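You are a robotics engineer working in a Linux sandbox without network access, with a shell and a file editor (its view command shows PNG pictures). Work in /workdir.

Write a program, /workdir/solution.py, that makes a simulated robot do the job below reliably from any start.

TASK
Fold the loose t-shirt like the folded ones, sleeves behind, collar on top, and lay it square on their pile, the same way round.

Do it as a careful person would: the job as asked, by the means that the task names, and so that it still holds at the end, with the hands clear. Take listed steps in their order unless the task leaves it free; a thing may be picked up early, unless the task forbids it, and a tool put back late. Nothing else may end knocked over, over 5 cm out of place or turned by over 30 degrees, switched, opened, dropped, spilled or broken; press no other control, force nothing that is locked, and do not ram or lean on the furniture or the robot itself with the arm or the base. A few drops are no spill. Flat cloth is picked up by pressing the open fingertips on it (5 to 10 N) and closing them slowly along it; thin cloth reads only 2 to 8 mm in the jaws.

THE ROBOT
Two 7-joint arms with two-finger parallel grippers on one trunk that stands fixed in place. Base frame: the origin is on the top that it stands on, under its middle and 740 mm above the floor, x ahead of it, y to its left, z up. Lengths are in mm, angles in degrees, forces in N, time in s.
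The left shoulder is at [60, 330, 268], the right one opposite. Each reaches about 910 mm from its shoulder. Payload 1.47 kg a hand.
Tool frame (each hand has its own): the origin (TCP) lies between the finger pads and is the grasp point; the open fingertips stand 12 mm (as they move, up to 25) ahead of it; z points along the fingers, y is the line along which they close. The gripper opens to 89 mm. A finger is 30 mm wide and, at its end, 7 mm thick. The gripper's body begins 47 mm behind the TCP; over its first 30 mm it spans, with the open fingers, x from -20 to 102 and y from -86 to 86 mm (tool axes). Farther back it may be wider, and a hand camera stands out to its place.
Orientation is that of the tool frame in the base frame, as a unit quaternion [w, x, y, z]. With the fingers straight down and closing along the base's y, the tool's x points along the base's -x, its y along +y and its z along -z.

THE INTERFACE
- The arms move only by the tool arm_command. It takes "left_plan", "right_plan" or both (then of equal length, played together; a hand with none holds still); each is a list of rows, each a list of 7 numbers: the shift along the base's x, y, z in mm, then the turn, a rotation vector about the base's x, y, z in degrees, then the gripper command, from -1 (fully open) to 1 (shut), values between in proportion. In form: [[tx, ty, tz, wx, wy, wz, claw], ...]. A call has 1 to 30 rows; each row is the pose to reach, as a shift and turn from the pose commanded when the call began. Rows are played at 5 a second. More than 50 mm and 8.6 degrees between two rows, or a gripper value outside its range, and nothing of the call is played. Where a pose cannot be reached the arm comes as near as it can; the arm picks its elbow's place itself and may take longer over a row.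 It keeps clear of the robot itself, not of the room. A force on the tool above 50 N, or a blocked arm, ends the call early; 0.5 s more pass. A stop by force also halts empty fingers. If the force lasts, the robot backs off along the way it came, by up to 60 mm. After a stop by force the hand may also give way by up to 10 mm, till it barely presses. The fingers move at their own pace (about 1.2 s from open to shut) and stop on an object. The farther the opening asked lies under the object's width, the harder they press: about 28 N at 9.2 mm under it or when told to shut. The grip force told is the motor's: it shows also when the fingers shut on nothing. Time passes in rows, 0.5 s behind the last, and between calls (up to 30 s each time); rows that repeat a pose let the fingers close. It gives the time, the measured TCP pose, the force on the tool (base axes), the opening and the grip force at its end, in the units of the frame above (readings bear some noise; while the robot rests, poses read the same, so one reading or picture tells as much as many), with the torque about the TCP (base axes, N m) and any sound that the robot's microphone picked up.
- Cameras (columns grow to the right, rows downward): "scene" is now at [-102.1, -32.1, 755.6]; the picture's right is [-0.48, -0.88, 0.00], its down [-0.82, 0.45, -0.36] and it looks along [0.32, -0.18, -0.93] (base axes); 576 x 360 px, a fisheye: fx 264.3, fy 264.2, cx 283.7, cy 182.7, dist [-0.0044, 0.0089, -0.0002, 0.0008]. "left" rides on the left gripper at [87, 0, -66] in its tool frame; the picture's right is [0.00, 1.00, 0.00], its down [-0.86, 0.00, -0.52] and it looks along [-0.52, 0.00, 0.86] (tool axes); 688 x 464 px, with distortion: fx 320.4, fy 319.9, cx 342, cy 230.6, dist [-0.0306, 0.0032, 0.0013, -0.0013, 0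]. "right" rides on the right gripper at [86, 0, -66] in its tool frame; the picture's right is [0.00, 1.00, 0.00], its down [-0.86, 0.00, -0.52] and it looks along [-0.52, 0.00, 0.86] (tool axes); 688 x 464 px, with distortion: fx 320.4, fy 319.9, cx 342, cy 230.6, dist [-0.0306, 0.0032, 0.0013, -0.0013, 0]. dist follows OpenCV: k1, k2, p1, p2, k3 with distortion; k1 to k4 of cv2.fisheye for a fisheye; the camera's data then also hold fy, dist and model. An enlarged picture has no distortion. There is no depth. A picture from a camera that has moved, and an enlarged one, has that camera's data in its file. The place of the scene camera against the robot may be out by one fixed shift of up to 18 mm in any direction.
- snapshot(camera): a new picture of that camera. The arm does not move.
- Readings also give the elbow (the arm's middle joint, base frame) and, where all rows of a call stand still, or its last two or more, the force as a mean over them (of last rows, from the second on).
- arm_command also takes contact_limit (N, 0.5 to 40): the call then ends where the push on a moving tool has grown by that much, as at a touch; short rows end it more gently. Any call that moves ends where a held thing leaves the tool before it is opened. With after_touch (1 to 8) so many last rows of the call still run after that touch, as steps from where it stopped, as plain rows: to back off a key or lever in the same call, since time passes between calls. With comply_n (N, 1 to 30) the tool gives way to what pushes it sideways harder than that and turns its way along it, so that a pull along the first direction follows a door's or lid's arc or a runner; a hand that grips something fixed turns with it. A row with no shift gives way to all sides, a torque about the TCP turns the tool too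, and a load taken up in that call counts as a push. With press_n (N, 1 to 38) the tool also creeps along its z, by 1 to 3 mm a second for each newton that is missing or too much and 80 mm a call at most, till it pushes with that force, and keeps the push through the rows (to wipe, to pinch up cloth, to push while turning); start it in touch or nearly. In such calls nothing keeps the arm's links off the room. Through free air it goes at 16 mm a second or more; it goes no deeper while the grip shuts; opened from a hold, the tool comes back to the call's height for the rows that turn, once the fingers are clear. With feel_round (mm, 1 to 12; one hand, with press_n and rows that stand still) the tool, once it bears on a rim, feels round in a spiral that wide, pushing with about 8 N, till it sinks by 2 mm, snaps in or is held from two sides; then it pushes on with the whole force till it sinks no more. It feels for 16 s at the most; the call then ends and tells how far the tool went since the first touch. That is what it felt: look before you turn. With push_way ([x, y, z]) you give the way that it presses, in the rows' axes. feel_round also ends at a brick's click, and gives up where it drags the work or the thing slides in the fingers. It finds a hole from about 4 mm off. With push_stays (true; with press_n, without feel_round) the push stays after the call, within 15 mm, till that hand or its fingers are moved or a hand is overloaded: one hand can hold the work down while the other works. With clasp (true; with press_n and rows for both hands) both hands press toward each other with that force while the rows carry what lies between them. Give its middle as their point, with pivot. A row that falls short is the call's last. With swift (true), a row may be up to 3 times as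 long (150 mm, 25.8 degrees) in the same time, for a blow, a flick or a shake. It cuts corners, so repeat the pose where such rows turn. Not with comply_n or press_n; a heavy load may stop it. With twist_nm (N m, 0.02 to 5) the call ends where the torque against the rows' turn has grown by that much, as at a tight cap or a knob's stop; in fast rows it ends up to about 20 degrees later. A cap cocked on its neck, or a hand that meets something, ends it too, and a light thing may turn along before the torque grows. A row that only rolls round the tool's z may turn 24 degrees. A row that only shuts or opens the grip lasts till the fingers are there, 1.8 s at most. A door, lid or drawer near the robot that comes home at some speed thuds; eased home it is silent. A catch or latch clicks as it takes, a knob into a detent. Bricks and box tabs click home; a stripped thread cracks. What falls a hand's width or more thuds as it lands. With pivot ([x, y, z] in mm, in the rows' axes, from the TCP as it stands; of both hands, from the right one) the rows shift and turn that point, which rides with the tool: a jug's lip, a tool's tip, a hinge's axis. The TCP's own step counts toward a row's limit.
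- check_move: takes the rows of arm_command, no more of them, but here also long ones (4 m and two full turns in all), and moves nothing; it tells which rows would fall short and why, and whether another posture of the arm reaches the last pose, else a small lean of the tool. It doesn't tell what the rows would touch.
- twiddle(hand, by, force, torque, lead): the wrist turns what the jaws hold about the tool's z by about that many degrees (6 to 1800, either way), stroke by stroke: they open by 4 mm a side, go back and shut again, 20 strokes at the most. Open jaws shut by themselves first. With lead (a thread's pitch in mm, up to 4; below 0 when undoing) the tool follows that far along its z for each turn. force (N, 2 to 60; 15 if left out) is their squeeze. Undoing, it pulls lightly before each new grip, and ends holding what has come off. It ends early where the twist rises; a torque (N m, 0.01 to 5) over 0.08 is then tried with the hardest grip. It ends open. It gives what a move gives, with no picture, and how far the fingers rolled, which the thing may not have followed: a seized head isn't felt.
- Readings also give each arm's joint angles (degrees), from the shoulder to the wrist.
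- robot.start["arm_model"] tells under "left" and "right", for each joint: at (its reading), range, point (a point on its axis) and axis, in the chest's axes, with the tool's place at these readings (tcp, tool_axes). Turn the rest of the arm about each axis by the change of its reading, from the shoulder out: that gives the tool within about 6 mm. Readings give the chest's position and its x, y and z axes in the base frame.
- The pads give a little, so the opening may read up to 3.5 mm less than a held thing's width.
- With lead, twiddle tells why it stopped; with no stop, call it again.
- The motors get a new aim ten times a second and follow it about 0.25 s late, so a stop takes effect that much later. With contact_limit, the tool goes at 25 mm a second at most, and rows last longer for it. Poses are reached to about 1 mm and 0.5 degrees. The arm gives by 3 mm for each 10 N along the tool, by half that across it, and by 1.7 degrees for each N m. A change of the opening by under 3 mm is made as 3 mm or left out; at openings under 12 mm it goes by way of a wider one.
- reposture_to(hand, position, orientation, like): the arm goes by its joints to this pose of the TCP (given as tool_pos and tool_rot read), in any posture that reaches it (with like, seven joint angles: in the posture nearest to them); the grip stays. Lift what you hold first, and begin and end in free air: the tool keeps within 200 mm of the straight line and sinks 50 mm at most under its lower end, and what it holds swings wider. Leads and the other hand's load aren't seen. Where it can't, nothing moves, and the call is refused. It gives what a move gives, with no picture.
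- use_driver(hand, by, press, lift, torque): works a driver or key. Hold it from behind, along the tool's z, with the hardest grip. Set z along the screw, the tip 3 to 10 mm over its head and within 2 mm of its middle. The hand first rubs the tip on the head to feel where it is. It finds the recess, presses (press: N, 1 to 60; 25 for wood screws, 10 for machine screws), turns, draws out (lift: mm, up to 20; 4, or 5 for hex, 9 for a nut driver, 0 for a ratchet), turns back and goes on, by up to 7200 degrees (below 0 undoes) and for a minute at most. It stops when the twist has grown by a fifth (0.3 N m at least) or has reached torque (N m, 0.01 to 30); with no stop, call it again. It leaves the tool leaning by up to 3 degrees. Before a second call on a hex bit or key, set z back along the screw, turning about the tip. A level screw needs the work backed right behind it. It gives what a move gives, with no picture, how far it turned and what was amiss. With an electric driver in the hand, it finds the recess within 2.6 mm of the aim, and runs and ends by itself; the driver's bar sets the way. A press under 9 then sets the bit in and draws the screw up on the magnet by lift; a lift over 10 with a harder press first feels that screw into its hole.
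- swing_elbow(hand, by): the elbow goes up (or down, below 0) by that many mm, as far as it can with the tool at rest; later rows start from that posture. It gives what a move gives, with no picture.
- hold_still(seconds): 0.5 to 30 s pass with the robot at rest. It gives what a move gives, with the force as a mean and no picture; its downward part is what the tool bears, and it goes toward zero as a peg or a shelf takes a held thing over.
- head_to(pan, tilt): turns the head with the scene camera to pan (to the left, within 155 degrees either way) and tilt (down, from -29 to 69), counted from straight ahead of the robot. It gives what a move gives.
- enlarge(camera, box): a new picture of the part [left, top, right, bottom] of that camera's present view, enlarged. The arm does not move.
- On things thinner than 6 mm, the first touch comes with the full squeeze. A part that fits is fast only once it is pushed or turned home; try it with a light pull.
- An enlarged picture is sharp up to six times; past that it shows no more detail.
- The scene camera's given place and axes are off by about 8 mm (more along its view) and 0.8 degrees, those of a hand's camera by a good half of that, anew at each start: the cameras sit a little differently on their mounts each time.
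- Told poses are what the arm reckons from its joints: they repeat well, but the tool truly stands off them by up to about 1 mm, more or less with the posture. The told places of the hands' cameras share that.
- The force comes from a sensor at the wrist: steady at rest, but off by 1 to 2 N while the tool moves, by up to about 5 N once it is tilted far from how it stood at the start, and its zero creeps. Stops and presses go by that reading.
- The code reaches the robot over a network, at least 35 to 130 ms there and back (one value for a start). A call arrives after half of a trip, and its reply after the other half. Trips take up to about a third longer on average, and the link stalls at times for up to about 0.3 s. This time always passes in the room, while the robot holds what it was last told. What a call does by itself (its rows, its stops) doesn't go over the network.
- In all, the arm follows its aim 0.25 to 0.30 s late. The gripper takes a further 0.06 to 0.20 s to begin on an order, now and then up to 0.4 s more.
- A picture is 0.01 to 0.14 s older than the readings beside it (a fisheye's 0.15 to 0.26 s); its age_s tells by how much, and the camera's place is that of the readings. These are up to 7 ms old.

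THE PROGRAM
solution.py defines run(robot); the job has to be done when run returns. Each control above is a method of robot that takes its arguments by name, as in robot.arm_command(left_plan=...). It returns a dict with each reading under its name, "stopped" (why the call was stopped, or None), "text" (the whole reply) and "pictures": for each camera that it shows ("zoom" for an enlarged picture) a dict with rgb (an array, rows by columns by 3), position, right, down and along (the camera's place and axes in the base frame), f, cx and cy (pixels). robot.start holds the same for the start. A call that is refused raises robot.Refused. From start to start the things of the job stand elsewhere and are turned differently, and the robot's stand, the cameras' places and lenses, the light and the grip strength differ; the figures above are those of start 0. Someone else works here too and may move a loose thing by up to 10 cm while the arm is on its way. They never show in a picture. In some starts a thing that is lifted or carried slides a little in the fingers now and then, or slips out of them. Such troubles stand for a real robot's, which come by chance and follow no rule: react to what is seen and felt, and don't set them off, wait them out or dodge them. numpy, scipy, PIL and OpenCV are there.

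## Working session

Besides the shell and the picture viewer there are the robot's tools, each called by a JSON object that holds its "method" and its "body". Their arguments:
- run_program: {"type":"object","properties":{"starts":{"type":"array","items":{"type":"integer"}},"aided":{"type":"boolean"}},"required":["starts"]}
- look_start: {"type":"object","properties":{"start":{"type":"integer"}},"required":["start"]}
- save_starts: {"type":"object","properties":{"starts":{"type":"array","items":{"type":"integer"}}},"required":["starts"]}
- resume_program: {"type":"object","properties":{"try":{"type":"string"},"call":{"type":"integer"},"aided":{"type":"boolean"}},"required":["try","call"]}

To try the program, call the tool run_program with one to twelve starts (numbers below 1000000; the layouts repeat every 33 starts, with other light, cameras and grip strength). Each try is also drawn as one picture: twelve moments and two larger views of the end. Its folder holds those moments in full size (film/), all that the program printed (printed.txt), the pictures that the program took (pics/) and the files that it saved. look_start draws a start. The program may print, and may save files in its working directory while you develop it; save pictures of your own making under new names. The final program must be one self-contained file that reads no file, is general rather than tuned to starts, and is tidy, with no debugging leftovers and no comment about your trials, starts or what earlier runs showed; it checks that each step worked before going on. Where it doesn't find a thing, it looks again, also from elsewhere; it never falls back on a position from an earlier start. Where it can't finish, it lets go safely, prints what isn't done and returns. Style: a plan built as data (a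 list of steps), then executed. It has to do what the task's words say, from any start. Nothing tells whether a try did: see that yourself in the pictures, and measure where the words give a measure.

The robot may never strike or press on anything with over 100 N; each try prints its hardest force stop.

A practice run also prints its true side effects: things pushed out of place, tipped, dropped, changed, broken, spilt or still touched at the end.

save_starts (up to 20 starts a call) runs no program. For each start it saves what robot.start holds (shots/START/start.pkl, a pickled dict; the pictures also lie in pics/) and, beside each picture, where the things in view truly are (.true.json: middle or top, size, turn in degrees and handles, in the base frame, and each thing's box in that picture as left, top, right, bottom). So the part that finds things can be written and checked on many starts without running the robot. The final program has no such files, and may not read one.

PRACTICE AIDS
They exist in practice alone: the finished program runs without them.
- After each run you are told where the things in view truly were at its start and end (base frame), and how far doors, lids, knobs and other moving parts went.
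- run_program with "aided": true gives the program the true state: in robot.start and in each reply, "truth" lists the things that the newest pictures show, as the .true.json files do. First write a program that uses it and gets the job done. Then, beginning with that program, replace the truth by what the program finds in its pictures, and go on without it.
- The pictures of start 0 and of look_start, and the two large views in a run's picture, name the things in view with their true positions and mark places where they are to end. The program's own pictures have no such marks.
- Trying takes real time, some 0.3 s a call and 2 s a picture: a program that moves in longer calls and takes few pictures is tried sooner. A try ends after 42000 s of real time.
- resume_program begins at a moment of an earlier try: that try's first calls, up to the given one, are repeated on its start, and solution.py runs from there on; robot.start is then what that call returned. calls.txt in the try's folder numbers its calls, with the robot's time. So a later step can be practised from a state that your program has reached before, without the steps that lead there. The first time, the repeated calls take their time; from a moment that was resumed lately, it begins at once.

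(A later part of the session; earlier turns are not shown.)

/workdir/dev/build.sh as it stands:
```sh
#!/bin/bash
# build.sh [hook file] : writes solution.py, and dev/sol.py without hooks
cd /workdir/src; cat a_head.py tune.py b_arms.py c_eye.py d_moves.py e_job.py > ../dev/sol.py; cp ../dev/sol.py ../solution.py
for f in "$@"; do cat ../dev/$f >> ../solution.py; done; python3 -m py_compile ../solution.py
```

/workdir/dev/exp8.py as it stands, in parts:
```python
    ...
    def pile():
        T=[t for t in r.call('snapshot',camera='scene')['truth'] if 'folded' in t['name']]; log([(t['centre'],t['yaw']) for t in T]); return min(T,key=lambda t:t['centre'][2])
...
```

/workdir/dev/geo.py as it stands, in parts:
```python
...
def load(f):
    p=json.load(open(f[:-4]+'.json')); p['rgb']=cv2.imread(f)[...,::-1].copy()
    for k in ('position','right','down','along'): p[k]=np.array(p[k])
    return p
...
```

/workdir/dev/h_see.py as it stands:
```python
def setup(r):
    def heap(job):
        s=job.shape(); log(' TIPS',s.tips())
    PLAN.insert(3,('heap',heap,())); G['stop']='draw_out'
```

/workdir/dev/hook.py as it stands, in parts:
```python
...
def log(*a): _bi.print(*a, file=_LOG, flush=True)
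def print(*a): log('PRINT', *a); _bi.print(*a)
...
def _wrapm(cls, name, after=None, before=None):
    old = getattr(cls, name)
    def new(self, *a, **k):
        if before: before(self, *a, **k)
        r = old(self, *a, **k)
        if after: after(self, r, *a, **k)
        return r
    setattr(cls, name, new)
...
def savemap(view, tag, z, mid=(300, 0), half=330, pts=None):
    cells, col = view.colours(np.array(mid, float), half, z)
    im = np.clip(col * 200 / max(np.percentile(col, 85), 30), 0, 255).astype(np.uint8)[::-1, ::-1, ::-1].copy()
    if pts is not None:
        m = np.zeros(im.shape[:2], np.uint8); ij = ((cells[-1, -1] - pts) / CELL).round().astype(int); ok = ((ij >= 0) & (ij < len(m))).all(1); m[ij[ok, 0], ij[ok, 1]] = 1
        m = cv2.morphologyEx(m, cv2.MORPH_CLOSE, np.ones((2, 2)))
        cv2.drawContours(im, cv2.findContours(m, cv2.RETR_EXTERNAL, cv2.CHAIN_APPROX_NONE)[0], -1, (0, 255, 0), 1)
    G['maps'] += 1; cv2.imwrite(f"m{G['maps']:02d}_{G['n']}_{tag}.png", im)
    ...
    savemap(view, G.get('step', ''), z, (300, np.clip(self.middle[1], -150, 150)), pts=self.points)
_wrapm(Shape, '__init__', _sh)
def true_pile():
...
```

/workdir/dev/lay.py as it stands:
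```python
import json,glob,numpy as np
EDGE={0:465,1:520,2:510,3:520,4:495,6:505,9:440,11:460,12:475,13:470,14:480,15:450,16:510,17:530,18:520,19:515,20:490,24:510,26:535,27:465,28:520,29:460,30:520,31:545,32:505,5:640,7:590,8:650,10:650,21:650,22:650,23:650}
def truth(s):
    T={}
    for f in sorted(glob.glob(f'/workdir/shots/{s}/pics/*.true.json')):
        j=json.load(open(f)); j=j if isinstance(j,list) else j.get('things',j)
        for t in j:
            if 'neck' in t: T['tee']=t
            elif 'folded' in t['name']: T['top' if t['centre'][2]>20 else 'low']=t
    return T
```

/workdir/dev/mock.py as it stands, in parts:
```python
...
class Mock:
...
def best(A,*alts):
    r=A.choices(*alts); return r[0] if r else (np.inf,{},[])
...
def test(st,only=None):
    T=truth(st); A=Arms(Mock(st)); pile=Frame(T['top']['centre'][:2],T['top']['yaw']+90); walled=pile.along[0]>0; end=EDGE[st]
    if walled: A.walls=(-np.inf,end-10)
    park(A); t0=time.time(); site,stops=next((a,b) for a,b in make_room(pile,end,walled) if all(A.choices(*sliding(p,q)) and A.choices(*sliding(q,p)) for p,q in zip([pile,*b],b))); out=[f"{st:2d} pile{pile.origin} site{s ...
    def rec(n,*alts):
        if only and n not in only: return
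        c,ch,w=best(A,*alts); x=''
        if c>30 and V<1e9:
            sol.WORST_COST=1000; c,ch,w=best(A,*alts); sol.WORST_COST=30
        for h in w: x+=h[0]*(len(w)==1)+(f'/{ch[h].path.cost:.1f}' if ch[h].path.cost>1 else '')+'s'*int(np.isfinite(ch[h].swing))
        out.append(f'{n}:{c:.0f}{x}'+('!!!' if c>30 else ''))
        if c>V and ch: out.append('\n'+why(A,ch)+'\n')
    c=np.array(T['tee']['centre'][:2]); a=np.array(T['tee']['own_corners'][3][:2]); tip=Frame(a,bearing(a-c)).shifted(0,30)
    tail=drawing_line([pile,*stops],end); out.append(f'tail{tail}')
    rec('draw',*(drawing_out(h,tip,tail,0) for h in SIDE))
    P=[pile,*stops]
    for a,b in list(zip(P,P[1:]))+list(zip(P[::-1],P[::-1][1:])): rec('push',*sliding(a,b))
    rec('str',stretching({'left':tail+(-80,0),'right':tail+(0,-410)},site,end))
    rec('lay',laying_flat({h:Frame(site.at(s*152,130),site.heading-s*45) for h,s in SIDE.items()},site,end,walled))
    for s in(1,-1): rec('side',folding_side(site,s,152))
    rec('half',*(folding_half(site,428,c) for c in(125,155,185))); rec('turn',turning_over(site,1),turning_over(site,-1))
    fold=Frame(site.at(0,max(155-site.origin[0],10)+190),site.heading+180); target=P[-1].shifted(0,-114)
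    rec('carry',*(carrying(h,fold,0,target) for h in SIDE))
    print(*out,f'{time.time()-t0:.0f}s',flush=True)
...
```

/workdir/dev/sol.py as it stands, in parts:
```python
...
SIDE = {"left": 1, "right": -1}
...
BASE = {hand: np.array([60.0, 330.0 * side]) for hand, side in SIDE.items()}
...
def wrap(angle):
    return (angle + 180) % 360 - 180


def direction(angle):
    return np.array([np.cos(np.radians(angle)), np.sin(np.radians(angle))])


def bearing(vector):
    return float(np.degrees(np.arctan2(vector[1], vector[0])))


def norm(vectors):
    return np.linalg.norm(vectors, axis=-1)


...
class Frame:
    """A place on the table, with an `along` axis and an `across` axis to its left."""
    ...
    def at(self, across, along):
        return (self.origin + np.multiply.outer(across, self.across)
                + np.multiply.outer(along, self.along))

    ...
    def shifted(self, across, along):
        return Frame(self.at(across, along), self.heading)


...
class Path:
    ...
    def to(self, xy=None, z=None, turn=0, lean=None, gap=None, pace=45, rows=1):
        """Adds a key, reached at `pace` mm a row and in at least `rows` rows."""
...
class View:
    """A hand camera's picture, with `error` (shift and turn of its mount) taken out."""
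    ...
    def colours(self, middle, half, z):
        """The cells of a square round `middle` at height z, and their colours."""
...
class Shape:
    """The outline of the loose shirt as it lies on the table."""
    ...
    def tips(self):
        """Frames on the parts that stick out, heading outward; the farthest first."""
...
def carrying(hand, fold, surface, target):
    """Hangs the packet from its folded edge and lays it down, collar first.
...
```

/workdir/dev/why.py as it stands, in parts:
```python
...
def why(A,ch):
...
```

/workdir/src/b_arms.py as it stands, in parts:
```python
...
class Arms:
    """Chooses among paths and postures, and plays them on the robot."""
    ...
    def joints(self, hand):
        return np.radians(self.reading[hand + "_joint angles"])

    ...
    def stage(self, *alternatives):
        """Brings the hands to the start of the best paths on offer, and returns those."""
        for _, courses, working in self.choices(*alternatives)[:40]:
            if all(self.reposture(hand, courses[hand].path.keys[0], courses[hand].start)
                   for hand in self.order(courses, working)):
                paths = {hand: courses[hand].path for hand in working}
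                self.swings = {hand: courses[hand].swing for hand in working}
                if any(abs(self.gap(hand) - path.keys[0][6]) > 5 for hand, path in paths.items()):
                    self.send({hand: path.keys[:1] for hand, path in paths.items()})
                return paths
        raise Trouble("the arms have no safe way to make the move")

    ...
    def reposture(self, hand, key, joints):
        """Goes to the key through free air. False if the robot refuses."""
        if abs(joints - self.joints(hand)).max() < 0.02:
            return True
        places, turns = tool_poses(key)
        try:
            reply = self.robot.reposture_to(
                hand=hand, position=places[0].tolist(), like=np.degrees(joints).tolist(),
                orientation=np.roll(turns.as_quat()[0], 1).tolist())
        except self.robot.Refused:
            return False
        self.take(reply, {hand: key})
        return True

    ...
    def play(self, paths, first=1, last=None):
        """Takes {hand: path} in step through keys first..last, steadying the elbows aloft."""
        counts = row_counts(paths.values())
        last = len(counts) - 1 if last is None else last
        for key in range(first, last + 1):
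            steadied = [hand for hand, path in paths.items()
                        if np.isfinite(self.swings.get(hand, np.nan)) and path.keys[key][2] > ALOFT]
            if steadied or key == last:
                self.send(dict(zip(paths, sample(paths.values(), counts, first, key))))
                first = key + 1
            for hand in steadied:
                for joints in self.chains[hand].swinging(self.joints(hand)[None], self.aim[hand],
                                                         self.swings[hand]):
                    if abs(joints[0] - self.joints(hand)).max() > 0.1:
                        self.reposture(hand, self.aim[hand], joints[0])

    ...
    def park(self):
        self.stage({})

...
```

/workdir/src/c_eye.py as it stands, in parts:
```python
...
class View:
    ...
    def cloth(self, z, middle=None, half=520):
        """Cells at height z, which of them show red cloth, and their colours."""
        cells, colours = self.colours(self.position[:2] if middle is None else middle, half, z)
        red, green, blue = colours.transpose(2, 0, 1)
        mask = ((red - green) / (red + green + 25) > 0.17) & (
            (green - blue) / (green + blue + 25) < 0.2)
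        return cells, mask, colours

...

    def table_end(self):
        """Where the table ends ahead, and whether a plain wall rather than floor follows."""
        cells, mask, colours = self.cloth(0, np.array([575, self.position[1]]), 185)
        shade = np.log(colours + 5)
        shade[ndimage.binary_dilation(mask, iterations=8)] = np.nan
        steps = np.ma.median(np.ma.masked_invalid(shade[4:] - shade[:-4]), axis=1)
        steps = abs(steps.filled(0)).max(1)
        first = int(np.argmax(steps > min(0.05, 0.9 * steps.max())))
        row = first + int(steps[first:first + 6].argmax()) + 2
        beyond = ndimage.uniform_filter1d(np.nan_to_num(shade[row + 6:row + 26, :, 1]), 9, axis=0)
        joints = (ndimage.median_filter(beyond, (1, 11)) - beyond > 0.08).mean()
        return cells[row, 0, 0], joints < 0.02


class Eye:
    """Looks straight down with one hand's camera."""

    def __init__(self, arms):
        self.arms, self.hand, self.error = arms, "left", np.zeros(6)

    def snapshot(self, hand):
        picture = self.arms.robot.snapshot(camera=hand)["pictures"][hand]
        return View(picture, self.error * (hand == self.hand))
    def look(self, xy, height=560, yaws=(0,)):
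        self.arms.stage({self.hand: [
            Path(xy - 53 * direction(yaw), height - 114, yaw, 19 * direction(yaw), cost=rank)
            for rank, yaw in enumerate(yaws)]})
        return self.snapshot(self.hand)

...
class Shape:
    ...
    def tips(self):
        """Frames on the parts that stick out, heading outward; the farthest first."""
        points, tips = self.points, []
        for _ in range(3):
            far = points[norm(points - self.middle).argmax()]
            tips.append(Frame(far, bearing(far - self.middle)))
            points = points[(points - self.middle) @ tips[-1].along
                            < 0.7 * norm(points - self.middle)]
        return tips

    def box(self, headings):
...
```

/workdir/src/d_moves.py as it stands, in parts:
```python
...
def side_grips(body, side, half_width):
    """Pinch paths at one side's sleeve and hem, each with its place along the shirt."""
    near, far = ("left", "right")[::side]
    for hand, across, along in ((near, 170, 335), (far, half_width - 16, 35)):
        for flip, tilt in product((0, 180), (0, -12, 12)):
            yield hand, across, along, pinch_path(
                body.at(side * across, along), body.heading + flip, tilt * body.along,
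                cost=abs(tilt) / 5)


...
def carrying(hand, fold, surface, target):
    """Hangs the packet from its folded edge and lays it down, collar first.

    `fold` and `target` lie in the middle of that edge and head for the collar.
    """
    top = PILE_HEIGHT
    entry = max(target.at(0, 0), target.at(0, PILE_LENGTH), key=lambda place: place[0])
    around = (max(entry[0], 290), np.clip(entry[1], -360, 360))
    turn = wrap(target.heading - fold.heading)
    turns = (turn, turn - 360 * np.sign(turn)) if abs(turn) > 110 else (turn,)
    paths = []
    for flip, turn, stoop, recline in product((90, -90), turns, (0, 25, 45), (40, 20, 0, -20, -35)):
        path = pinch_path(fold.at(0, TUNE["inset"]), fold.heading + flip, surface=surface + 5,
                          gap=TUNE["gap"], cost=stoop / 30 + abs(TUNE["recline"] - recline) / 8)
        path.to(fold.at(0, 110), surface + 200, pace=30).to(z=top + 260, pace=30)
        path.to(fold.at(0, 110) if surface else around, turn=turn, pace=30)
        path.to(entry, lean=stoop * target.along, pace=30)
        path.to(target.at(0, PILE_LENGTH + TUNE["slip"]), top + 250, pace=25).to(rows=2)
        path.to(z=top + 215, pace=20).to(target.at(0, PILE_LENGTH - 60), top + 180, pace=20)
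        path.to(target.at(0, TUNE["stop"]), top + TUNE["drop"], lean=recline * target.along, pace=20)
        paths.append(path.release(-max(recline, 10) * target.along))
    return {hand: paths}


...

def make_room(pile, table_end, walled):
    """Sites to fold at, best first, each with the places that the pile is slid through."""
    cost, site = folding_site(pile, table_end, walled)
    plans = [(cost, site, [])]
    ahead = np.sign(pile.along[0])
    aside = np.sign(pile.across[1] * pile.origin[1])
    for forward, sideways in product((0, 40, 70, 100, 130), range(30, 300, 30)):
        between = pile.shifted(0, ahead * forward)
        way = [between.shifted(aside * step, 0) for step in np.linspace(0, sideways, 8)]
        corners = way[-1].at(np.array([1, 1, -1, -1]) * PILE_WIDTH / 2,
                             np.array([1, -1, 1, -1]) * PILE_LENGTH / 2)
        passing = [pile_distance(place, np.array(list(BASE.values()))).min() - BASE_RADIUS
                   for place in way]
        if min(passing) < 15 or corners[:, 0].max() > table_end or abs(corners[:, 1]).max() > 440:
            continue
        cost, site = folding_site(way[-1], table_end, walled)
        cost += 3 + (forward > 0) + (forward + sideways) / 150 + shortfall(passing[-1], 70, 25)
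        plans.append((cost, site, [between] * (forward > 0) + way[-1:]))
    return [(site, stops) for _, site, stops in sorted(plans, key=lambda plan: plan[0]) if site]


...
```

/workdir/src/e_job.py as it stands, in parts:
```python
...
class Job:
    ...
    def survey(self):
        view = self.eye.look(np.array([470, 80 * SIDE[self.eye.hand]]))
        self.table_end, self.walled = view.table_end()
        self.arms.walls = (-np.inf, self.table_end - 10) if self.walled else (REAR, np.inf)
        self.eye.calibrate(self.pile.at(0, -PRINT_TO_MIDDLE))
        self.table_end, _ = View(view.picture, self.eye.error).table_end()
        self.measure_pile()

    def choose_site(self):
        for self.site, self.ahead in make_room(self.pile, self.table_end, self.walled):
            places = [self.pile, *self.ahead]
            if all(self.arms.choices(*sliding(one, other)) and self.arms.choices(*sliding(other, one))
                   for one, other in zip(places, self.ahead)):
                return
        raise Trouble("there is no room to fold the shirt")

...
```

View /workdir/view/a.png

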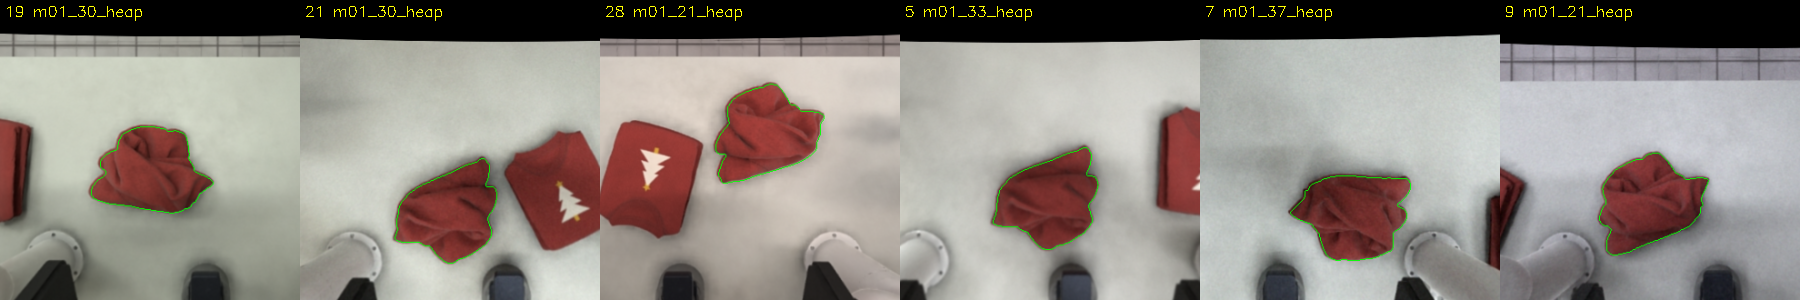

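```bash
cd /workdir/dev && cat > rl.py <<'EOF'
"""helpers to reload what a run saw"""
import re,glob,numpy as np
from sol import *
from geo import load
F=lambda x,y,h:Frame((x,y),h)
Frame.__repr__ = lambda f: f"F({f.origin[0]:.1f},{f.origin[1]:.1f},{f.heading:.1f})"
np.set_printoptions(precision=1,suppress=True,linewidth=220)
def shapes(d):
    """[(map number, call, state, truth text)]"""
    out=[]; st=None
    for l in open(d+'/log.txt'):
        if l.startswith(' STATE'): st=eval(l[7:],dict(np=np,F=F,array=np.array))
        m=re.match(r' PILE (F\(.*?\))',l)
        if m and st: st=dict(st,pile=eval(m[1]))
        m=re.match(r' SHAPE m(\d+) #(\d+).*?whole\w+ (.*)',l)
        if m: out.append((int(m[1]),int(m[2]),st,m[3]))
    return out
def view(d,call,st):
    f=glob.glob(f'{d}/pics/{call:03d}_*.png')[0]; return View(load(f),np.array(st['error'])*(st['hand'] in f))
def shape(d,m,z=6):
    _,call,st,t=[s for s in shapes(d) if s[0]==m][0]; return Shape(view(d,call,st),st['pile'],st['table_end'],z),st,t
EOF
ls ../runs/014_start7/pics | tr '\n' ' '; cat > dbg.py <<'EOF'
from rl import *
for d in sorted(glob.glob('../runs/014_*')):
    s,st,t=shape(d,1); print(d)
    P=s.points-s.middle; H=np.arange(-180,180,4)
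    for area in (40,600,1500,3000):
        R=np.array([np.sort(P@direction(h))[-area//4:].mean() for h in H]); pk=[i for i in range(len(H)) if R[i]>=R[i-1] and R[i]>R[(i+1)%len(H)]]
        print('  ',area,[(int(H[i]),int(R[i])) for i in sorted(pk,key=lambda i:-R[i])[:3]],end='')
    print()
EOF
python3 dbg.py
```

```text
000_left.json 000_left.png 000_right.json 000_right.png 000_scene.json 000_scene.png 004_left.json 004_left.png 007_right.json 007_right.png 011_right.json 011_right.png 015_right.json 015_right.png 023_right.json 023_right.png 026_right.json 026_right.png 030_right.json 030_right.png 034_right.json 034_right.png 037_right.json 037_right.png 041_right.json 041_right.png 045_right.json 045_right.png Traceback (most recent call last):
  File "/workdir/dev/dbg.py", line 3, in <module>
    s,st,t=shape(d,1); print(d)
           ~~~~~^^^^^
  File "/workdir/dev/rl.py", line 21, in shape
    _,call,st,t=[s for s in shapes(d) if s[0]==m][0]; return Shape(view(d,call,st),st['pile'],st['table_end'],z),st,t
                                                                   ~~~~^^^^^^^^^^^
  File "/workdir/dev/rl.py", line 19, in view
    f=glob.glob(f'{d}/pics/{call:03d}_*.png')[0]; return View(load(f),np.array(st['error'])*(st['hand'] in f))
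      ~~~~~~~~~~~~~~~~~~~~~~~~~~~~~~~~~~~~~~~^^^
IndexError: list index out of range
```

```bash
cd /workdir/dev && python3 - <<'EOF'
s=open('hook.py').read()
s=s.replace("_wrapm(Shape, '__init__', _sh)","""    import pickle; pickle.dump((vars(view), (pile.origin, pile.heading), end, z, t), open(f"m{G['maps']:02d}.pkl", 'wb'))
_wrapm(Shape, '__init__', _sh)""")
open('hook.py','w').write(s)
EOF
cat >> rl.py <<'EOF'
import pickle
def pk(f,z=None):
    v,p,end,z0,t=pickle.load(open(f,'rb')); V=View(v['picture']); vars(V).update(v); return Shape(V,Frame(*p),end,z0 if z is None else z),t
EOF
sed -i "s|s,st,t=shape(d,1); print(d)|st=shapes(d)[0][2]; s=Shape(View(load(sorted(glob.glob(d+'/pics/*.png'))[-1]),np.array(st['error'])),st['pile'],st['table_end'],6); print(d[8:],end='')|" dbg.py; python3 dbg.py; head -20 ../runs/014_start7/calls.txt | cut -c1-150; head -30 ../runs/014_start7/log.txt | cut -c1-170
```

```text
014_start19   40 [(112, 137), (-100, 137), (-40, 111)]   600 [(112, 128), (-100, 125), (-40, 102)]   1500 [(112, 119), (-108, 115), (-36, 95)]   3000 [(108, 107), (-112, 105), (-28, 87)]
014_start21   40 [(-32, 139), (116, 131), (-180, 109)]   600 [(-36, 129), (112, 120), (-176, 101)]   1500 [(-36, 118), (108, 112), (-172, 94)]   3000 [(-36, 106), (104, 102), (-160, 87)]
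014_start28   40 [(140, 139), (-72, 133), (-8, 111)]   600 [(136, 130), (-76, 121), (-8, 103)]   1500 [(136, 120), (-80, 113), (0, 96)]   3000 [(136, 108), (-84, 104), (8, 88)]
014_start5   40 [(-36, 139), (112, 133), (176, 108)]   600 [(-36, 128), (112, 121), (-180, 100)]   1500 [(-36, 118), (108, 113), (-176, 94)]   3000 [(-40, 106), (100, 103), (-164, 86)]
014_start7   40 [(88, 139), (-60, 139), (-132, 110)]   600 [(-60, 129), (88, 127), (-140, 102)]   1500 [(-60, 119), (84, 117), (-144, 95)]   3000 [(80, 107), (-64, 106), (168, 86)]
014_start9   40 [(-68, 139), (144, 138), (-8, 111)]   600 [(144, 128), (-72, 127), (-8, 103)]   1500 [(144, 119), (-76, 116), (-8, 95)]   3000 [(140, 107), (-80, 106), (0, 87)]
1 3.9 s reposture_to
2 8.2 s reposture_to
3 8.3 s snapshot
4 10.1 s reposture_to
5 13.0 s reposture_to
6 13.1 s snapshot
7 14.0 s reposture_to
8 15.9 s reposture_to
9 15.9 s snapshot
10 18.3 s reposture_to
11 19.1 s reposture_to
12 19.1 s snapshot
13 19.9 s reposture_to
14 20.8 s reposture_to
15 21.7 s reposture_to
16 25.6 s reposture_to
17 25.7 s snapshot
18 28.6 s reposture_to
19 29.5 s reposture_to
20 29.5 s snapshot
STEP find the pile #0 t0 real0
 plan find_pile look cost 1.6 l:pc0.0,swnan,k[247, 200, 446, 0, 19, 0]
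  #1 repo r2 t3.9 r[340,-420,325] F[-0.2,0.2,-0.2] g88.8 q[-17,-36,0,133,0,83,-18] 
  #2 repo r2 t8.2 l[239,200,469] F[0.2,0.6,0.4] g88.8 q[51,-52,1,121,-14,99,48] 
 plan find_pile look cost 1.8 r:pc1.0,swnan,k[274, -154, 446, -60, 10, -16]
  #4 repo r1 t10.1 l[340,420,325] F[0.2,0.3,0.1] g88.8 q[48,-55,-39,131,-32,96,19] 
  #5 repo r2 t13.0 r[269,-147,470] F[-0.3,0.3,-0.5] g88.8 q[12,-33,27,104,-5,108,94] 
 STATE {'hand': 'right', 'error': [0.0, 0.0, 0.0, 0.0, 0.0, 0.0], 'table_end': None, 'walled': False, 'pile': F(110.2,-529.6,-1.0), 'ahead': [], 'behind': [], 'site': Non
STEP measure the table and the pile #6 t13.0 real8
 plan survey look cost 0.3 r:pc0.0,swnan,k[417, -80, 446, 0, 19, 0]
  #7 repo r0 t14.0 l[340,420,325] F[0.1,0.2,0.2] g88.8 q[46,-54,-39,131,-31,95,18] 
  #8 repo r1 t15.9 r[409,-80,469] F[-0.3,0.2,0.1] g88.8 q[19,-18,18,100,-6,82,37] 
 plan calibrate look cost 0.3 r:pc0.0,swnan,k[205, -505, 406, -85, 2, -19]
  #10 repo r1 t18.3 r[204,-497,430] F[-0.3,0.4,-0.5] g88.8 q[-18,-57,-5,129,-22,99,59] 
  #11 repo r0 t19.1 l[340,420,325] F[-0.3,0.4,0.4] g88.8 q[46,-54,-39,131,-31,95,18] 
 plan calibrate look cost 0.6 r:pc0.0,swnan,k[-15, -523, 186, -85, 2, -19]
  #13 repo r0 t19.9 l[340,420,325] F[0.0,0.4,0.4] g88.8 q[46,-54,-39,131,-31,95,18] 
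  #14 reposture_to REFUSED it found no way there; nothing moved
  #15 repo r0 t20.8 l[340,420,325] F[-0.1,0.2,0.1] g88.8 q[42,-52,-37,131,-29,94,15] 
  #16 reposture_to REFUSED it found no way there; nothing moved
  #17 repo r1 t21.7 l[340,420,325] F[-0.1,-0.1,-0.1] g88.8 q[45,-54,-38,131,-30,95,17] 
  #18 repo r2 t25.6 r[-15,-515,209] F[-0.2,0.3,-0.2] g88.8 q[-101,-88,-20,174,-14,75,-18] 
 plan calibrate look cost 0.5 r:pc0.0,swnan,k[2, -527, 216, 25, 17, 8]
  #20 repo r2 t28.6 r[-5,-530,240] F[-0.4,-0.1,0.3] g88.8 q[-58,-64,-45,148,-21,93,-105] 
  #21 repo r1 t29.5 l[340,420,325] F[0.0,0.2,0.1] g88.8 q[42,-52,-38,131,-29,94,15] 
 plan calibrate look cost 0.3 r:pc0.0,swnan,k[56, -645, 406, 25, 17, 8]
  #23 repo r1 t31.4 r[49,-649,430] F[-0.2,0.1,-0.1] g88.8 q[-34,-34,-46,103,-5,105,-100] 
  #24 repo r1 t32.2 l[340,420,325] F[-0.1,0.1,0.1] g88.8 q[40,-50,-36,131,-27,92,14] 
 plan calibrate look cost 1.0 r:pc0.0,swnan,k[115, -641, 406, -195, -18, 5]
  #26 repo r1 t33.1 l[340,420,325] F[0.2,-0.1,0.2] g88.8 q[38,-49,-36,132,-26,92,12] 
```

```bash
cd /workdir/dev && cat > dbg.py <<'EOF'
from rl import *
ims=[]
for d in sorted(glob.glob('../runs/014_*')):
    st=shapes(d)[0][2]; s=Shape(View(load(sorted(glob.glob(d+'/pics/*.png'))[-1]),np.array(st['error'])),st['pile'],st['table_end'],6); print(d[8:],end='')
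    for t in s.tips(): print('  ',int(t.heading),int(norm(t.origin-s.middle)),[int((norm(s.points-t.origin)<r).sum()*4/(np.pi*r*r)*360) for r in(12,20,30,45,70)],end='')
    print()
    import sol; sol.CELL=.6; c,col=s.view.colours(s.middle,160,6); sol.CELL=2; ims.append(np.clip(col[::-1,::-1,::-1]*1.4,0,255))
cv2.imwrite('../view/a.png',np.hstack(ims[:3]))
EOF
python3 dbg.py
```

```text
014_start19   -100 139 [124, 103, 92, 85, 85]   110 139 [155, 142, 124, 108, 94]   -39 112 [162, 152, 138, 130, 122]
014_start21   -31 141 [136, 119, 109, 98, 87]   114 133 [130, 114, 106, 103, 98]   -176 110 [159, 148, 143, 137, 127]
014_start28   138 141 [133, 123, 115, 103, 91]   -72 135 [133, 113, 104, 100, 96]   -8 112 [168, 151, 139, 132, 124]
014_start5   -35 140 [140, 122, 110, 98, 87]   112 135 [127, 111, 103, 98, 94]   174 109 [165, 155, 144, 135, 127]
014_start7   87 142 [114, 105, 95, 87, 86]   -58 140 [155, 135, 117, 101, 89]   -133 112 [149, 136, 130, 129, 131]
014_start9   -69 141 [120, 107, 95, 84, 84]   143 139 [159, 140, 124, 109, 94]   -11 112 [155, 144, 138, 128, 121][ WARN:0@0.668] global loadsave.cpp:1063 imwrite_ Unsupported depth image for selected encoder is fallbacked to CV_8U.
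```

View /workdir/view/a.png

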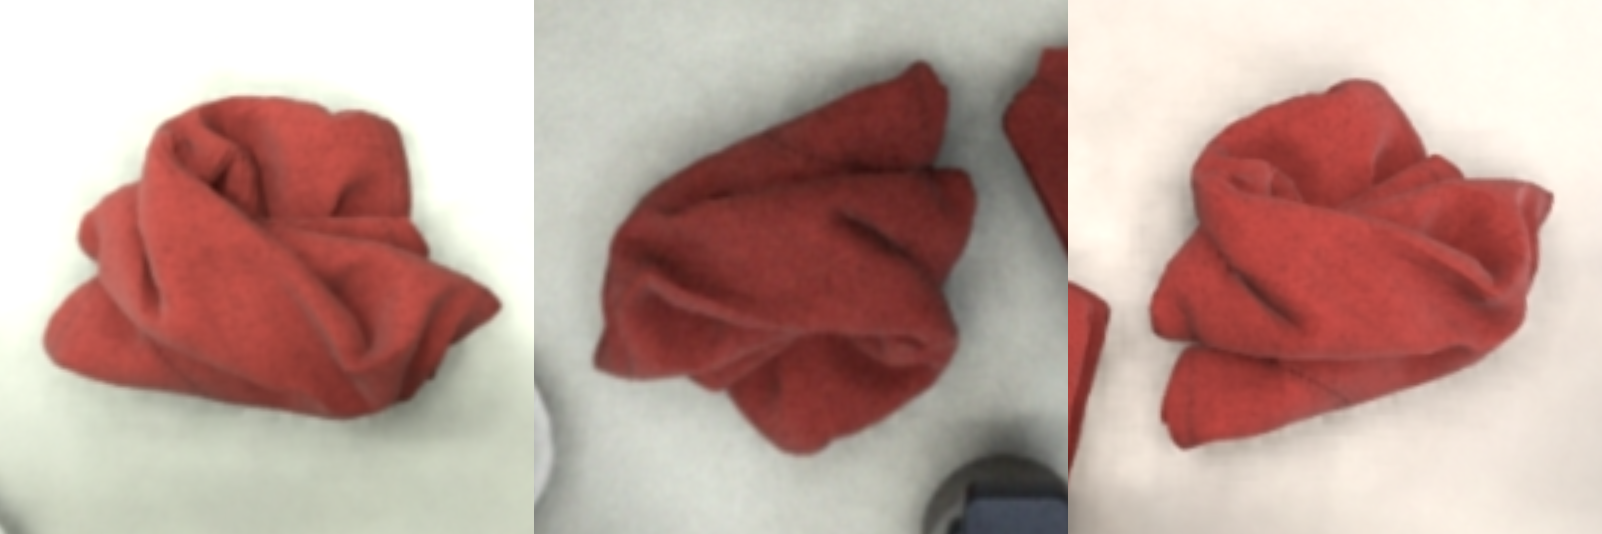

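```bash
cd /workdir && python3 - <<'EOF'
s=open('src/c_eye.py').read()
s=s.replace("heading outward; the farthest first.","heading outward; long, broad ones first.")
s=s.replace('''        return tips
''','''        return sorted(tips, key=lambda tip: -norm(tip.origin - self.middle)
                      * (norm(self.points - tip.origin) < 25).sum() ** 0.4)
''')
open('src/c_eye.py','w').write(s)
s=open('src/b_arms.py').read()
s=s.replace('''        if abs(joints - self.joints(hand)).max() < 0.02:
            return True
''','''        if (abs(joints - self.joints(hand)).max() < 0.15
                and norm(wrap(key - self.aim[hand])[:6]) < 0.5):
            return True
''').replace('''                    if abs(joints[0] - self.joints(hand)).max() > 0.1:
                        self.reposture''','''                    self.reposture''')
open('src/b_arms.py','w').write(s)
EOF
bash dev/build.sh; cd dev; cat > dbg.py <<'EOF'
from mock import *
sol.WORST_COST=1000
for st in (9,15):
  T=truth(st); A=Arms(Mock(st)); pile=Frame(T['top']['centre'][:2],T['top']['yaw']+90); park(A)
  fold=Frame((375,0),180); target=pile.shifted(0,-114); print(pile.heading)
  for cost in (0,25/30,1.5,2.5,2.5+25/30,5,5+25/30):
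    P=[p for p in carrying('left',fold,0,target)['left'] if abs(p.cost-cost)<.01]
    c,ch,w=best(A,{'left':P}); print(why(A,ch)[:250])
EOF
python3 dbg.py
```

```text
157.0
   left c171.5 sw-0 yaw90 pc0.0 q0[-51. -56.  82. 124.  57.  77.  97.]: mast=-21.1(c116 key4) | wall=-29.8(c168 key7)
   left c75.7 swnan yaw-90 pc0.8 q0[-38.  19.  90. 127. -23.  55. -25.]: sing=0.3(c9 key4 q[-45.  12.  98. 136. -17.  47. -24.]) | err=1.6(c3 key4) | lim=-0.1(c32 key12 q[-93. 120. 109. 135. -78. 162. -60.]) | own=0.5(c29 key12) | fore=-4.1(c43 key12
   left c20.6 swnan yaw90 pc1.5 q0[-39.  19.  90. 127. -23.  55. 155.]: sing=0.3(c8 key4 q[-45.  12.  98. 136. -17.  47. 156.]) | lim=0.1(c18 key10 q[-118.  102.  139.  137.  -38.  176.  113.]) | err=1.6(c3 key4) | fore=18.6(c1 key12)
   left c174.0 sw-0 yaw90 pc2.5 q0[-51. -56.  82. 124.  57.  77.  97.]: mast=-21.1(c116 key4) | wall=-29.8(c168 key7)
   left c180.8 sw-0 yaw90 pc3.3 q0[-51. -56.  82. 124.  57.  77.  97.]: mast=-21.1(c116 key4) | wall=-30.7(c174 key8)
   left c176.5 sw-0 yaw90 pc5.0 q0[-51. -56.  82. 124.  57.  77.  97.]: mast=-21.1(c116 key4) | wall=-29.8(c168 key7)
   left c183.3 sw-0 yaw90 pc5.8 q0[-51. -56.  82. 124.  57.  77.  97.]: mast=-21.1(c116 key4) | wall=-30.7(c174 key8)
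-162.0
   left c188.6 swnan yaw-90 pc0.0 q0[-37.  37.  93. 125. -42.  64. -11.]: lim=-0.5(c59 key12 q[-100.  127.  124.  124.  -70.  162.  -32.]) | wall=-24.5(c135 key8) | own=-11.6(c70 key11) | fore=-23.6(c130 key12)
   left c68.9 swnan yaw-90 pc0.8 q0[143. -37. -87. 125. -42.  64. -11.]: wall=-8.7(c59 key10) | lim=-0.2(c39 key12 q[  81. -120.  -66.  116.  -74.  156.  -39.]) | fore=0.6(c29 key12)
   left c42.4 swnan yaw-90 pc1.5 q0[143. -37. -87. 125. -42.  64. -11.]: wall=-3.3(c40 key10) | lim=0.0(c24 key12 q[  79. -116.  -69.  116.  -73.  152.  -41.]) | fore=18.2(c1 key12)
   left c162.8 sw0 yaw-90 pc2.5 q0[ 47.   0.   0. 128.  -0.  51. -42.]: wall=-28.1(c157 key7) | lim=0.5(c7 key10 q[ -96.  -70.   -0.  154.    0.   95. -167.]) | sing=0.4(c3 key12 q[-112.   -8.   70.  145.   -1.   56. -115.]) | err=1.5(c2 key15)
   left c82.7 sw0 yaw-90 pc3.3 q0[ 47.   0.   0. 128.  -0.  51. -42.]: wall=-12.9(c76 key7)
   left c165.3 sw0 yaw-90 pc5.0 q0[ 47.   0.   0. 128.  -0.  51. -42.]: wall=-28.1(c157 key7) | lim=0.5(c7 key10 q[ -96.  -70.   -0.  154.    0.   95. -167.])
   left c85.2 sw0 yaw-90 pc5.8 q0[ 47.   0.   0. 128.  -0.  51. -42.]: wall=-12.9(c76 key7)
```

```bash
cd /workdir && python3 - <<'EOF'
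s=open('src/d_moves.py').read()
s=s.replace('''    around = (max(entry[0], 290), np.clip(entry[1], -360, 360))
''','''    base = BASE["left" if entry[1] > 0 else "right"]
    around = [base + max(norm(reach), 340) * direction(bearing(reach))
              for reach in np.linspace(fold.at(0, 110), entry, 6)[1:-1] - base]
''').replace('''        path.to(fold.at(0, 110) if surface else around, turn=turn, pace=30)
''','''        for place in around:
            path.to(place, turn=turn / len(around), pace=30)
''')
s=s.replace("product((0, 180), (0, -12, 12)):","product((0, 180), (0, -12, 12, -20)):")
s=s.replace("def make_room(pile, table_end, walled):","def make_room(pile, table_end, table_side, walled):")
s=s.replace('''        if min(passing) < 15 or corners[:, 0].max() > table_end or abs(corners[:, 1]).max() > 440:''','''        if min(passing) < 15 or (abs(corners) > (table_end, table_side)).any():''')
open('src/d_moves.py','w').write(s)
s=open('src/c_eye.py').read()
a=s.index('    def table_end'); b=s.index('class Eye')
s=s[:a]+'''    def table_edge(self, middle, heading):
        """How far the table reaches along a base axis, and whether a plain wall follows."""
        cells, mask, colours = (np.rot90(part, -heading // 90)
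                                for part in self.cloth(0, np.array(middle), 185))
        shade = np.log(colours + 5)
        shade[ndimage.binary_dilation(mask, iterations=8)] = np.nan
        steps = np.ma.median(np.ma.masked_invalid(shade[4:] - shade[:-4]), axis=1)
        steps = abs(steps.filled(0)).max(1)
        first = int(np.argmax(steps > min(0.05, 0.9 * steps.max())))
        row = first + int(steps[first:first + 6].argmax()) + 2
        beyond = np.nan_to_num(shade[min(row + 6, len(shade) - 2):row + 26, :, 1])
        beyond = ndimage.uniform_filter1d(beyond, 9, axis=0)
        floor_joints = (ndimage.median_filter(beyond, (1, 11)) - beyond > 0.08).mean()
        return cells[row, 0] @ direction(heading), floor_joints < 0.02


'''+s[b:]
open('src/c_eye.py','w').write(s)
s=open('src/e_job.py').read()
s=s.replace("view.table_end()","view.table_edge(ahead, 0)").replace("View(view.picture, self.eye.error).table_end()","View(view.picture, self.eye.error).table_edge(ahead, 0)")
s=s.replace("        view = self.eye.look(np.array([470, 80 * SIDE[self.eye.hand]]))","        ahead = np.array([575, 80 * SIDE[self.eye.hand]])\n        view = self.eye.look(ahead - (105, 0))")
s=s.replace('''        for self.site, self.ahead in make_room(self.pile, self.table_end, self.walled):''','''        side = SIDE[self.eye.hand]
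        view = self.eye.look(np.array([350, 480 * side]))
        table_side, _ = view.table_edge((300, 585 * side), 90 * side)
        for self.site, self.ahead in make_room(self.pile, self.table_end, table_side, self.walled):''')
open('src/e_job.py','w').write(s)
EOF
sed -i 's/make_room(pile,end,walled)/make_room(pile,end,SIDES.get(st,500),walled)/' dev/mock.py; echo "SIDES={}" >> dev/lay.py
cat >> dev/hook.py <<'EOF'
_wrapm(View, 'table_edge', lambda s, r, m, h: (log(' EDGE', h, r), G.get('edges') and savemap(s, f'edge{h}_{r[0]:.0f}', 0, m, 185)))
EOF
echo "G['edges']=1" >> dev/h_see.py
V=12 bash dev/all.sh carry | sed 's/pile\[[^]]*\] //; s/\.//g; s/  */ /g; s/site.*tail[^]]*]//' | tr '\n' ' ' | fold -w 4000; bash dev/build.sh hook.py h_see.py
```

```text
 0  carry:2l 1s  1  carry:1l 1s  2  carry:1l 2s  3  carry:1l 2s  4  carry:1l 1s  5  carry:8r/75 12s  6  carry:1l 3s  7  carry:0r 1s  8  carry:8r/75 10s  9  carry:9l 2s 10  carry:5r/50 11s 11  carry:1l 5s 12  carry:12l/15 4s 13  carry:7l/15 2s 14  carry:1l 2s 15  carry:5l/15s 2s 16  carry:1l 1s 17  carry:1l 1s 18  carry:1l 1s 19  carry:1l 1s 20  carry:2l 1s 21  carry:5r/50 12s 22  carry:8r/75 9s 23  carry:6r/50 12s 24  carry:2l 1s 26  carry:1l 1s 27  carry:1l 2s 28  carry:2l 2s 29  carry:1l 2s 30  carry:2l 1s 31  carry:1l 2s 32  carry:1l 1s 
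```

{"method": "run_program", "body": {"starts": [2,6,8,10,11,14,18,21,23,27,28,29]}}

```text
start 2: the program ran to its end; ended at 39 s after 23 calls; force stops 0; side effects: none; picture: runs/015_start2/film.png
truly, at the start (base frame, mm): embroidered red t-shirt middle [266.0, -118.0, 26.0], its own corners (two of the hem, then the upper outer ends) [[247.0, -118.0, 1.0], [298.0, -161.0, 1.0], [330.0, -188.0, 5.0], [179.0, -70.0, 1.0]], the middle of its top edge [304.0, -226.0, 1.0], 24% lying open; folded red t-shirt middle [253.0, 151.0, 31.0], turned 101.0 degrees; folded red t-shirt middle [253.0, 141.0, 10.0], turned 98.0 degrees
truly, at the end (base frame, mm): embroidered red t-shirt middle [266.0, -118.0, 26.0], its own corners (two of the hem, then the upper outer ends) [[247.0, -118.0, 1.0], [298.0, -161.0, 1.0], [330.0, -188.0, 5.0], [179.0, -70.0, 1.0]], the middle of its top edge [304.0, -226.0, 1.0], 24% lying open

start 6: the program ran to its end; ended at 39 s after 23 calls; force stops 0; side effects: none; picture: runs/015_start6/film.png
truly, at the start (base frame, mm): embroidered red t-shirt middle [303.0, -178.0, 26.0], its own corners (two of the hem, then the upper outer ends) [[289.0, -165.0, 1.0], [297.0, -232.0, 1.0], [302.0, -273.0, 5.0], [273.0, -84.0, 1.0]], the middle of its top edge [256.0, -283.0, 1.0], 24% lying open; folded red t-shirt middle [190.0, 120.0, 31.0], turned 90.0 degrees; folded red t-shirt middle [191.0, 118.0, 10.0], turned 87.0 degrees
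truly, at the end (base frame, mm): embroidered red t-shirt middle [303.0, -178.0, 26.0], its own corners (two of the hem, then the upper outer ends) [[289.0, -165.0, 1.0], [297.0, -232.0, 1.0], [302.0, -273.0, 5.0], [273.0, -84.0, 1.0]], the middle of its top edge [256.0, -283.0, 1.0], 24% lying open

start 8: the program ran to its end; ended at 38 s after 24 calls; force stops 0; side effects: none; picture: runs/015_start8/film.png
truly, at the start (base frame, mm): embroidered red t-shirt middle [200.0, 95.0, 26.0], its own corners (two of the hem, then the upper outer ends) [[217.0, 87.0, 1.0], [190.0, 148.0, 1.0], [172.0, 186.0, 5.0], [258.0, 14.0, 1.0]], the middle of its top edge [213.0, 209.0, 1.0], 24% lying open; folded red t-shirt middle [221.0, -165.0, 31.0], turned -88.0 degrees; folded red t-shirt middle [219.0, -161.0, 10.0], turned -91.0 degrees
truly, at the end (base frame, mm): embroidered red t-shirt middle [200.0, 95.0, 26.0], its own corners (two of the hem, then the upper outer ends) [[217.0, 87.0, 1.0], [190.0, 148.0, 1.0], [172.0, 186.0, 5.0], [258.0, 14.0, 1.0]], the middle of its top edge [213.0, 209.0, 1.0], 24% lying open

start 10: the program ran to its end; ended at 38 s after 24 calls; force stops 0; side effects: none; picture: runs/015_start10/film.png
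truly, at the start (base frame, mm): embroidered red t-shirt middle [218.0, 79.0, 26.0], its own corners (two of the hem, then the upper outer ends) [[235.0, 73.0, 1.0], [200.0, 130.0, 1.0], [178.0, 165.0, 5.0], [285.0, 7.0, 1.0]], the middle of its top edge [215.0, 194.0, 1.0], 24% lying open; folded red t-shirt middle [285.0, -226.0, 31.0], turned -67.0 degrees; folded red t-shirt middle [282.0, -224.0, 10.0], turned -69.0 degrees
truly, at the end (base frame, mm): embroidered red t-shirt middle [218.0, 79.0, 26.0], its own corners (two of the hem, then the upper outer ends) [[235.0, 73.0, 1.0], [200.0, 130.0, 1.0], [178.0, 165.0, 5.0], [285.0, 7.0, 1.0]], the middle of its top edge [215.0, 194.0, 1.0], 24% lying open

start 11: the program ran to its end; ended at 47 s after 23 calls; force stops 0; side effects: none; picture: runs/015_start11/film.png
truly, at the start (base frame, mm): embroidered red t-shirt middle [168.0, -120.0, 26.0], its own corners (two of the hem, then the upper outer ends) [[149.0, -116.0, 1.0], [191.0, -168.0, 1.0], [217.0, -201.0, 5.0], [92.0, -56.0, 1.0]], the middle of its top edge [184.0, -234.0, 1.0], 24% lying open; folded red t-shirt middle [271.0, 268.0, 31.0], turned 103.0 degrees
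truly, at the end (base frame, mm): embroidered red t-shirt middle [168.0, -120.0, 26.0], its own corners (two of the hem, then the upper outer ends) [[149.0, -116.0, 1.0], [191.0, -168.0, 1.0], [217.0, -201.0, 5.0], [92.0, -56.0, 1.0]], the middle of its top edge [184.0, -234.0, 1.0], 24% lying open

start 14: the program ran to its end; ended at 39 s after 23 calls; force stops 0; side effects: none; picture: runs/015_start14/film.png
truly, at the start (base frame, mm): embroidered red t-shirt middle [330.0, -102.0, 26.0], its own corners (two of the hem, then the upper outer ends) [[316.0, -90.0, 1.0], [326.0, -156.0, 1.0], [334.0, -197.0, 5.0], [296.0, -10.0, 1.0]], the middle of its top edge [289.0, -209.0, 1.0], 24% lying open; folded red t-shirt middle [259.0, 145.0, 31.0], turned 86.0 degrees; folded red t-shirt middle [260.0, 146.0, 10.0], turned 83.0 degrees
truly, at the end (base frame, mm): embroidered red t-shirt middle [330.0, -102.0, 26.0], its own corners (two of the hem, then the upper outer ends) [[316.0, -90.0, 1.0], [326.0, -156.0, 1.0], [334.0, -197.0, 5.0], [296.0, -10.0, 1.0]], the middle of its top edge [289.0, -209.0, 1.0], 24% lying open

start 18: the program ran to its end; ended at 44 s after 23 calls; force stops 0; side effects: none; picture: runs/015_start18/film.png
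truly, at the start (base frame, mm): embroidered red t-shirt middle [225.0, 26.0, 26.0], its own corners (two of the hem, then the upper outer ends) [[209.0, 36.0, 1.0], [231.0, -27.0, 1.0], [245.0, -67.0, 5.0], [175.0, 112.0, 1.0]], the middle of its top edge [203.0, -86.0, 1.0], 24% lying open; folded red t-shirt middle [275.0, 258.0, 31.0], turned 62.0 degrees; folded red t-shirt middle [277.0, 249.0, 10.0], turned 59.0 degrees
truly, at the end (base frame, mm): embroidered red t-shirt middle [225.0, 26.0, 26.0], its own corners (two of the hem, then the upper outer ends) [[209.0, 36.0, 1.0], [231.0, -27.0, 1.0], [245.0, -67.0, 5.0], [175.0, 112.0, 1.0]], the middle of its top edge [203.0, -86.0, 1.0], 24% lying open

start 21: the program ran to its end; ended at 39 s after 24 calls; force stops 0; side effects: none; picture: runs/015_start21/film.png
truly, at the start (base frame, mm): embroidered red t-shirt middle [169.0, 118.0, 26.0], its own corners (two of the hem, then the upper outer ends) [[188.0, 115.0, 1.0], [143.0, 164.0, 1.0], [114.0, 195.0, 5.0], [249.0, 59.0, 1.0]], the middle of its top edge [146.0, 230.0, 1.0], 24% lying open; folded red t-shirt middle [217.0, -117.0, 31.0], turned -63.0 degrees; folded red t-shirt middle [214.0, -118.0, 10.0], turned -66.0 degrees
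truly, at the end (base frame, mm): embroidered red t-shirt middle [169.0, 118.0, 26.0], its own corners (two of the hem, then the upper outer ends) [[188.0, 115.0, 1.0], [143.0, 164.0, 1.0], [114.0, 195.0, 5.0], [249.0, 59.0, 1.0]], the middle of its top edge [146.0, 230.0, 1.0], 24% lying open

start 23: the program ran to its end; ended at 38 s after 24 calls; force stops 0; side effects: none; picture: runs/015_start23/film.png
truly, at the start (base frame, mm): embroidered red t-shirt middle [177.0, 96.0, 26.0], its own corners (two of the hem, then the upper outer ends) [[192.0, 86.0, 1.0], [175.0, 150.0, 1.0], [163.0, 190.0, 5.0], [221.0, 8.0, 1.0]], the middle of its top edge [207.0, 207.0, 1.0], 24% lying open; folded red t-shirt middle [219.0, -143.0, 31.0], turned -74.0 degrees; folded red t-shirt middle [218.0, -135.0, 10.0], turned -77.0 degrees
truly, at the end (base frame, mm): embroidered red t-shirt middle [177.0, 96.0, 26.0], its own corners (two of the hem, then the upper outer ends) [[192.0, 86.0, 1.0], [175.0, 150.0, 1.0], [163.0, 190.0, 5.0], [221.0, 8.0, 1.0]], the middle of its top edge [207.0, 207.0, 1.0], 24% lying open

start 27: the program ran to its end; ended at 42 s after 23 calls; force stops 0; side effects: none; picture: runs/015_start27/film.png
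truly, at the start (base frame, mm): embroidered red t-shirt middle [245.0, -201.0, 26.0], its own corners (two of the hem, then the upper outer ends) [[227.0, -196.0, 1.0], [264.0, -251.0, 1.0], [288.0, -286.0, 5.0], [175.0, -131.0, 1.0]], the middle of its top edge [251.0, -316.0, 1.0], 24% lying open; folded red t-shirt middle [266.0, 210.0, 31.0], turned 110.0 degrees; folded red t-shirt middle [268.0, 206.0, 10.0], turned 107.0 degrees
truly, at the end (base frame, mm): embroidered red t-shirt middle [245.0, -201.0, 26.0], its own corners (two of the hem, then the upper outer ends) [[227.0, -196.0, 1.0], [264.0, -251.0, 1.0], [288.0, -286.0, 5.0], [175.0, -131.0, 1.0]], the middle of its top edge [251.0, -316.0, 1.0], 24% lying open

start 28: the program ran to its end; ended at 39 s after 23 calls; force stops 0; side effects: none; picture: runs/015_start28/film.png
truly, at the start (base frame, mm): embroidered red t-shirt middle [331.0, -175.0, 26.0], its own corners (two of the hem, then the upper outer ends) [[313.0, -170.0, 1.0], [350.0, -225.0, 1.0], [374.0, -260.0, 5.0], [261.0, -105.0, 1.0]], the middle of its top edge [338.0, -290.0, 1.0], 24% lying open; folded red t-shirt middle [233.0, 68.0, 31.0], turned 75.0 degrees; folded red t-shirt middle [235.0, 65.0, 10.0], turned 72.0 degrees
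truly, at the end (base frame, mm): embroidered red t-shirt middle [331.0, -175.0, 26.0], its own corners (two of the hem, then the upper outer ends) [[313.0, -170.0, 1.0], [350.0, -225.0, 1.0], [374.0, -260.0, 5.0], [261.0, -105.0, 1.0]], the middle of its top edge [338.0, -290.0, 1.0], 24% lying open

start 29: the program ran to its end; ended at 41 s after 23 calls; force stops 0; side effects: none; picture: runs/015_start29/film.png
truly, at the start (base frame, mm): embroidered red t-shirt middle [256.0, -93.0, 26.0], its own corners (two of the hem, then the upper outer ends) [[240.0, -84.0, 1.0], [264.0, -146.0, 1.0], [280.0, -185.0, 5.0], [203.0, -10.0, 1.0]], the middle of its top edge [239.0, -207.0, 1.0], 24% lying open; folded red t-shirt middle [216.0, 169.0, 31.0], turned 98.0 degrees; folded red t-shirt middle [216.0, 161.0, 10.0], turned 96.0 degrees
truly, at the end (base frame, mm): embroidered red t-shirt middle [256.0, -93.0, 26.0], its own corners (two of the hem, then the upper outer ends) [[240.0, -84.0, 1.0], [264.0, -146.0, 1.0], [280.0, -185.0, 5.0], [203.0, -10.0, 1.0]], the middle of its top edge [239.0, -207.0, 1.0], 24% lying open
```

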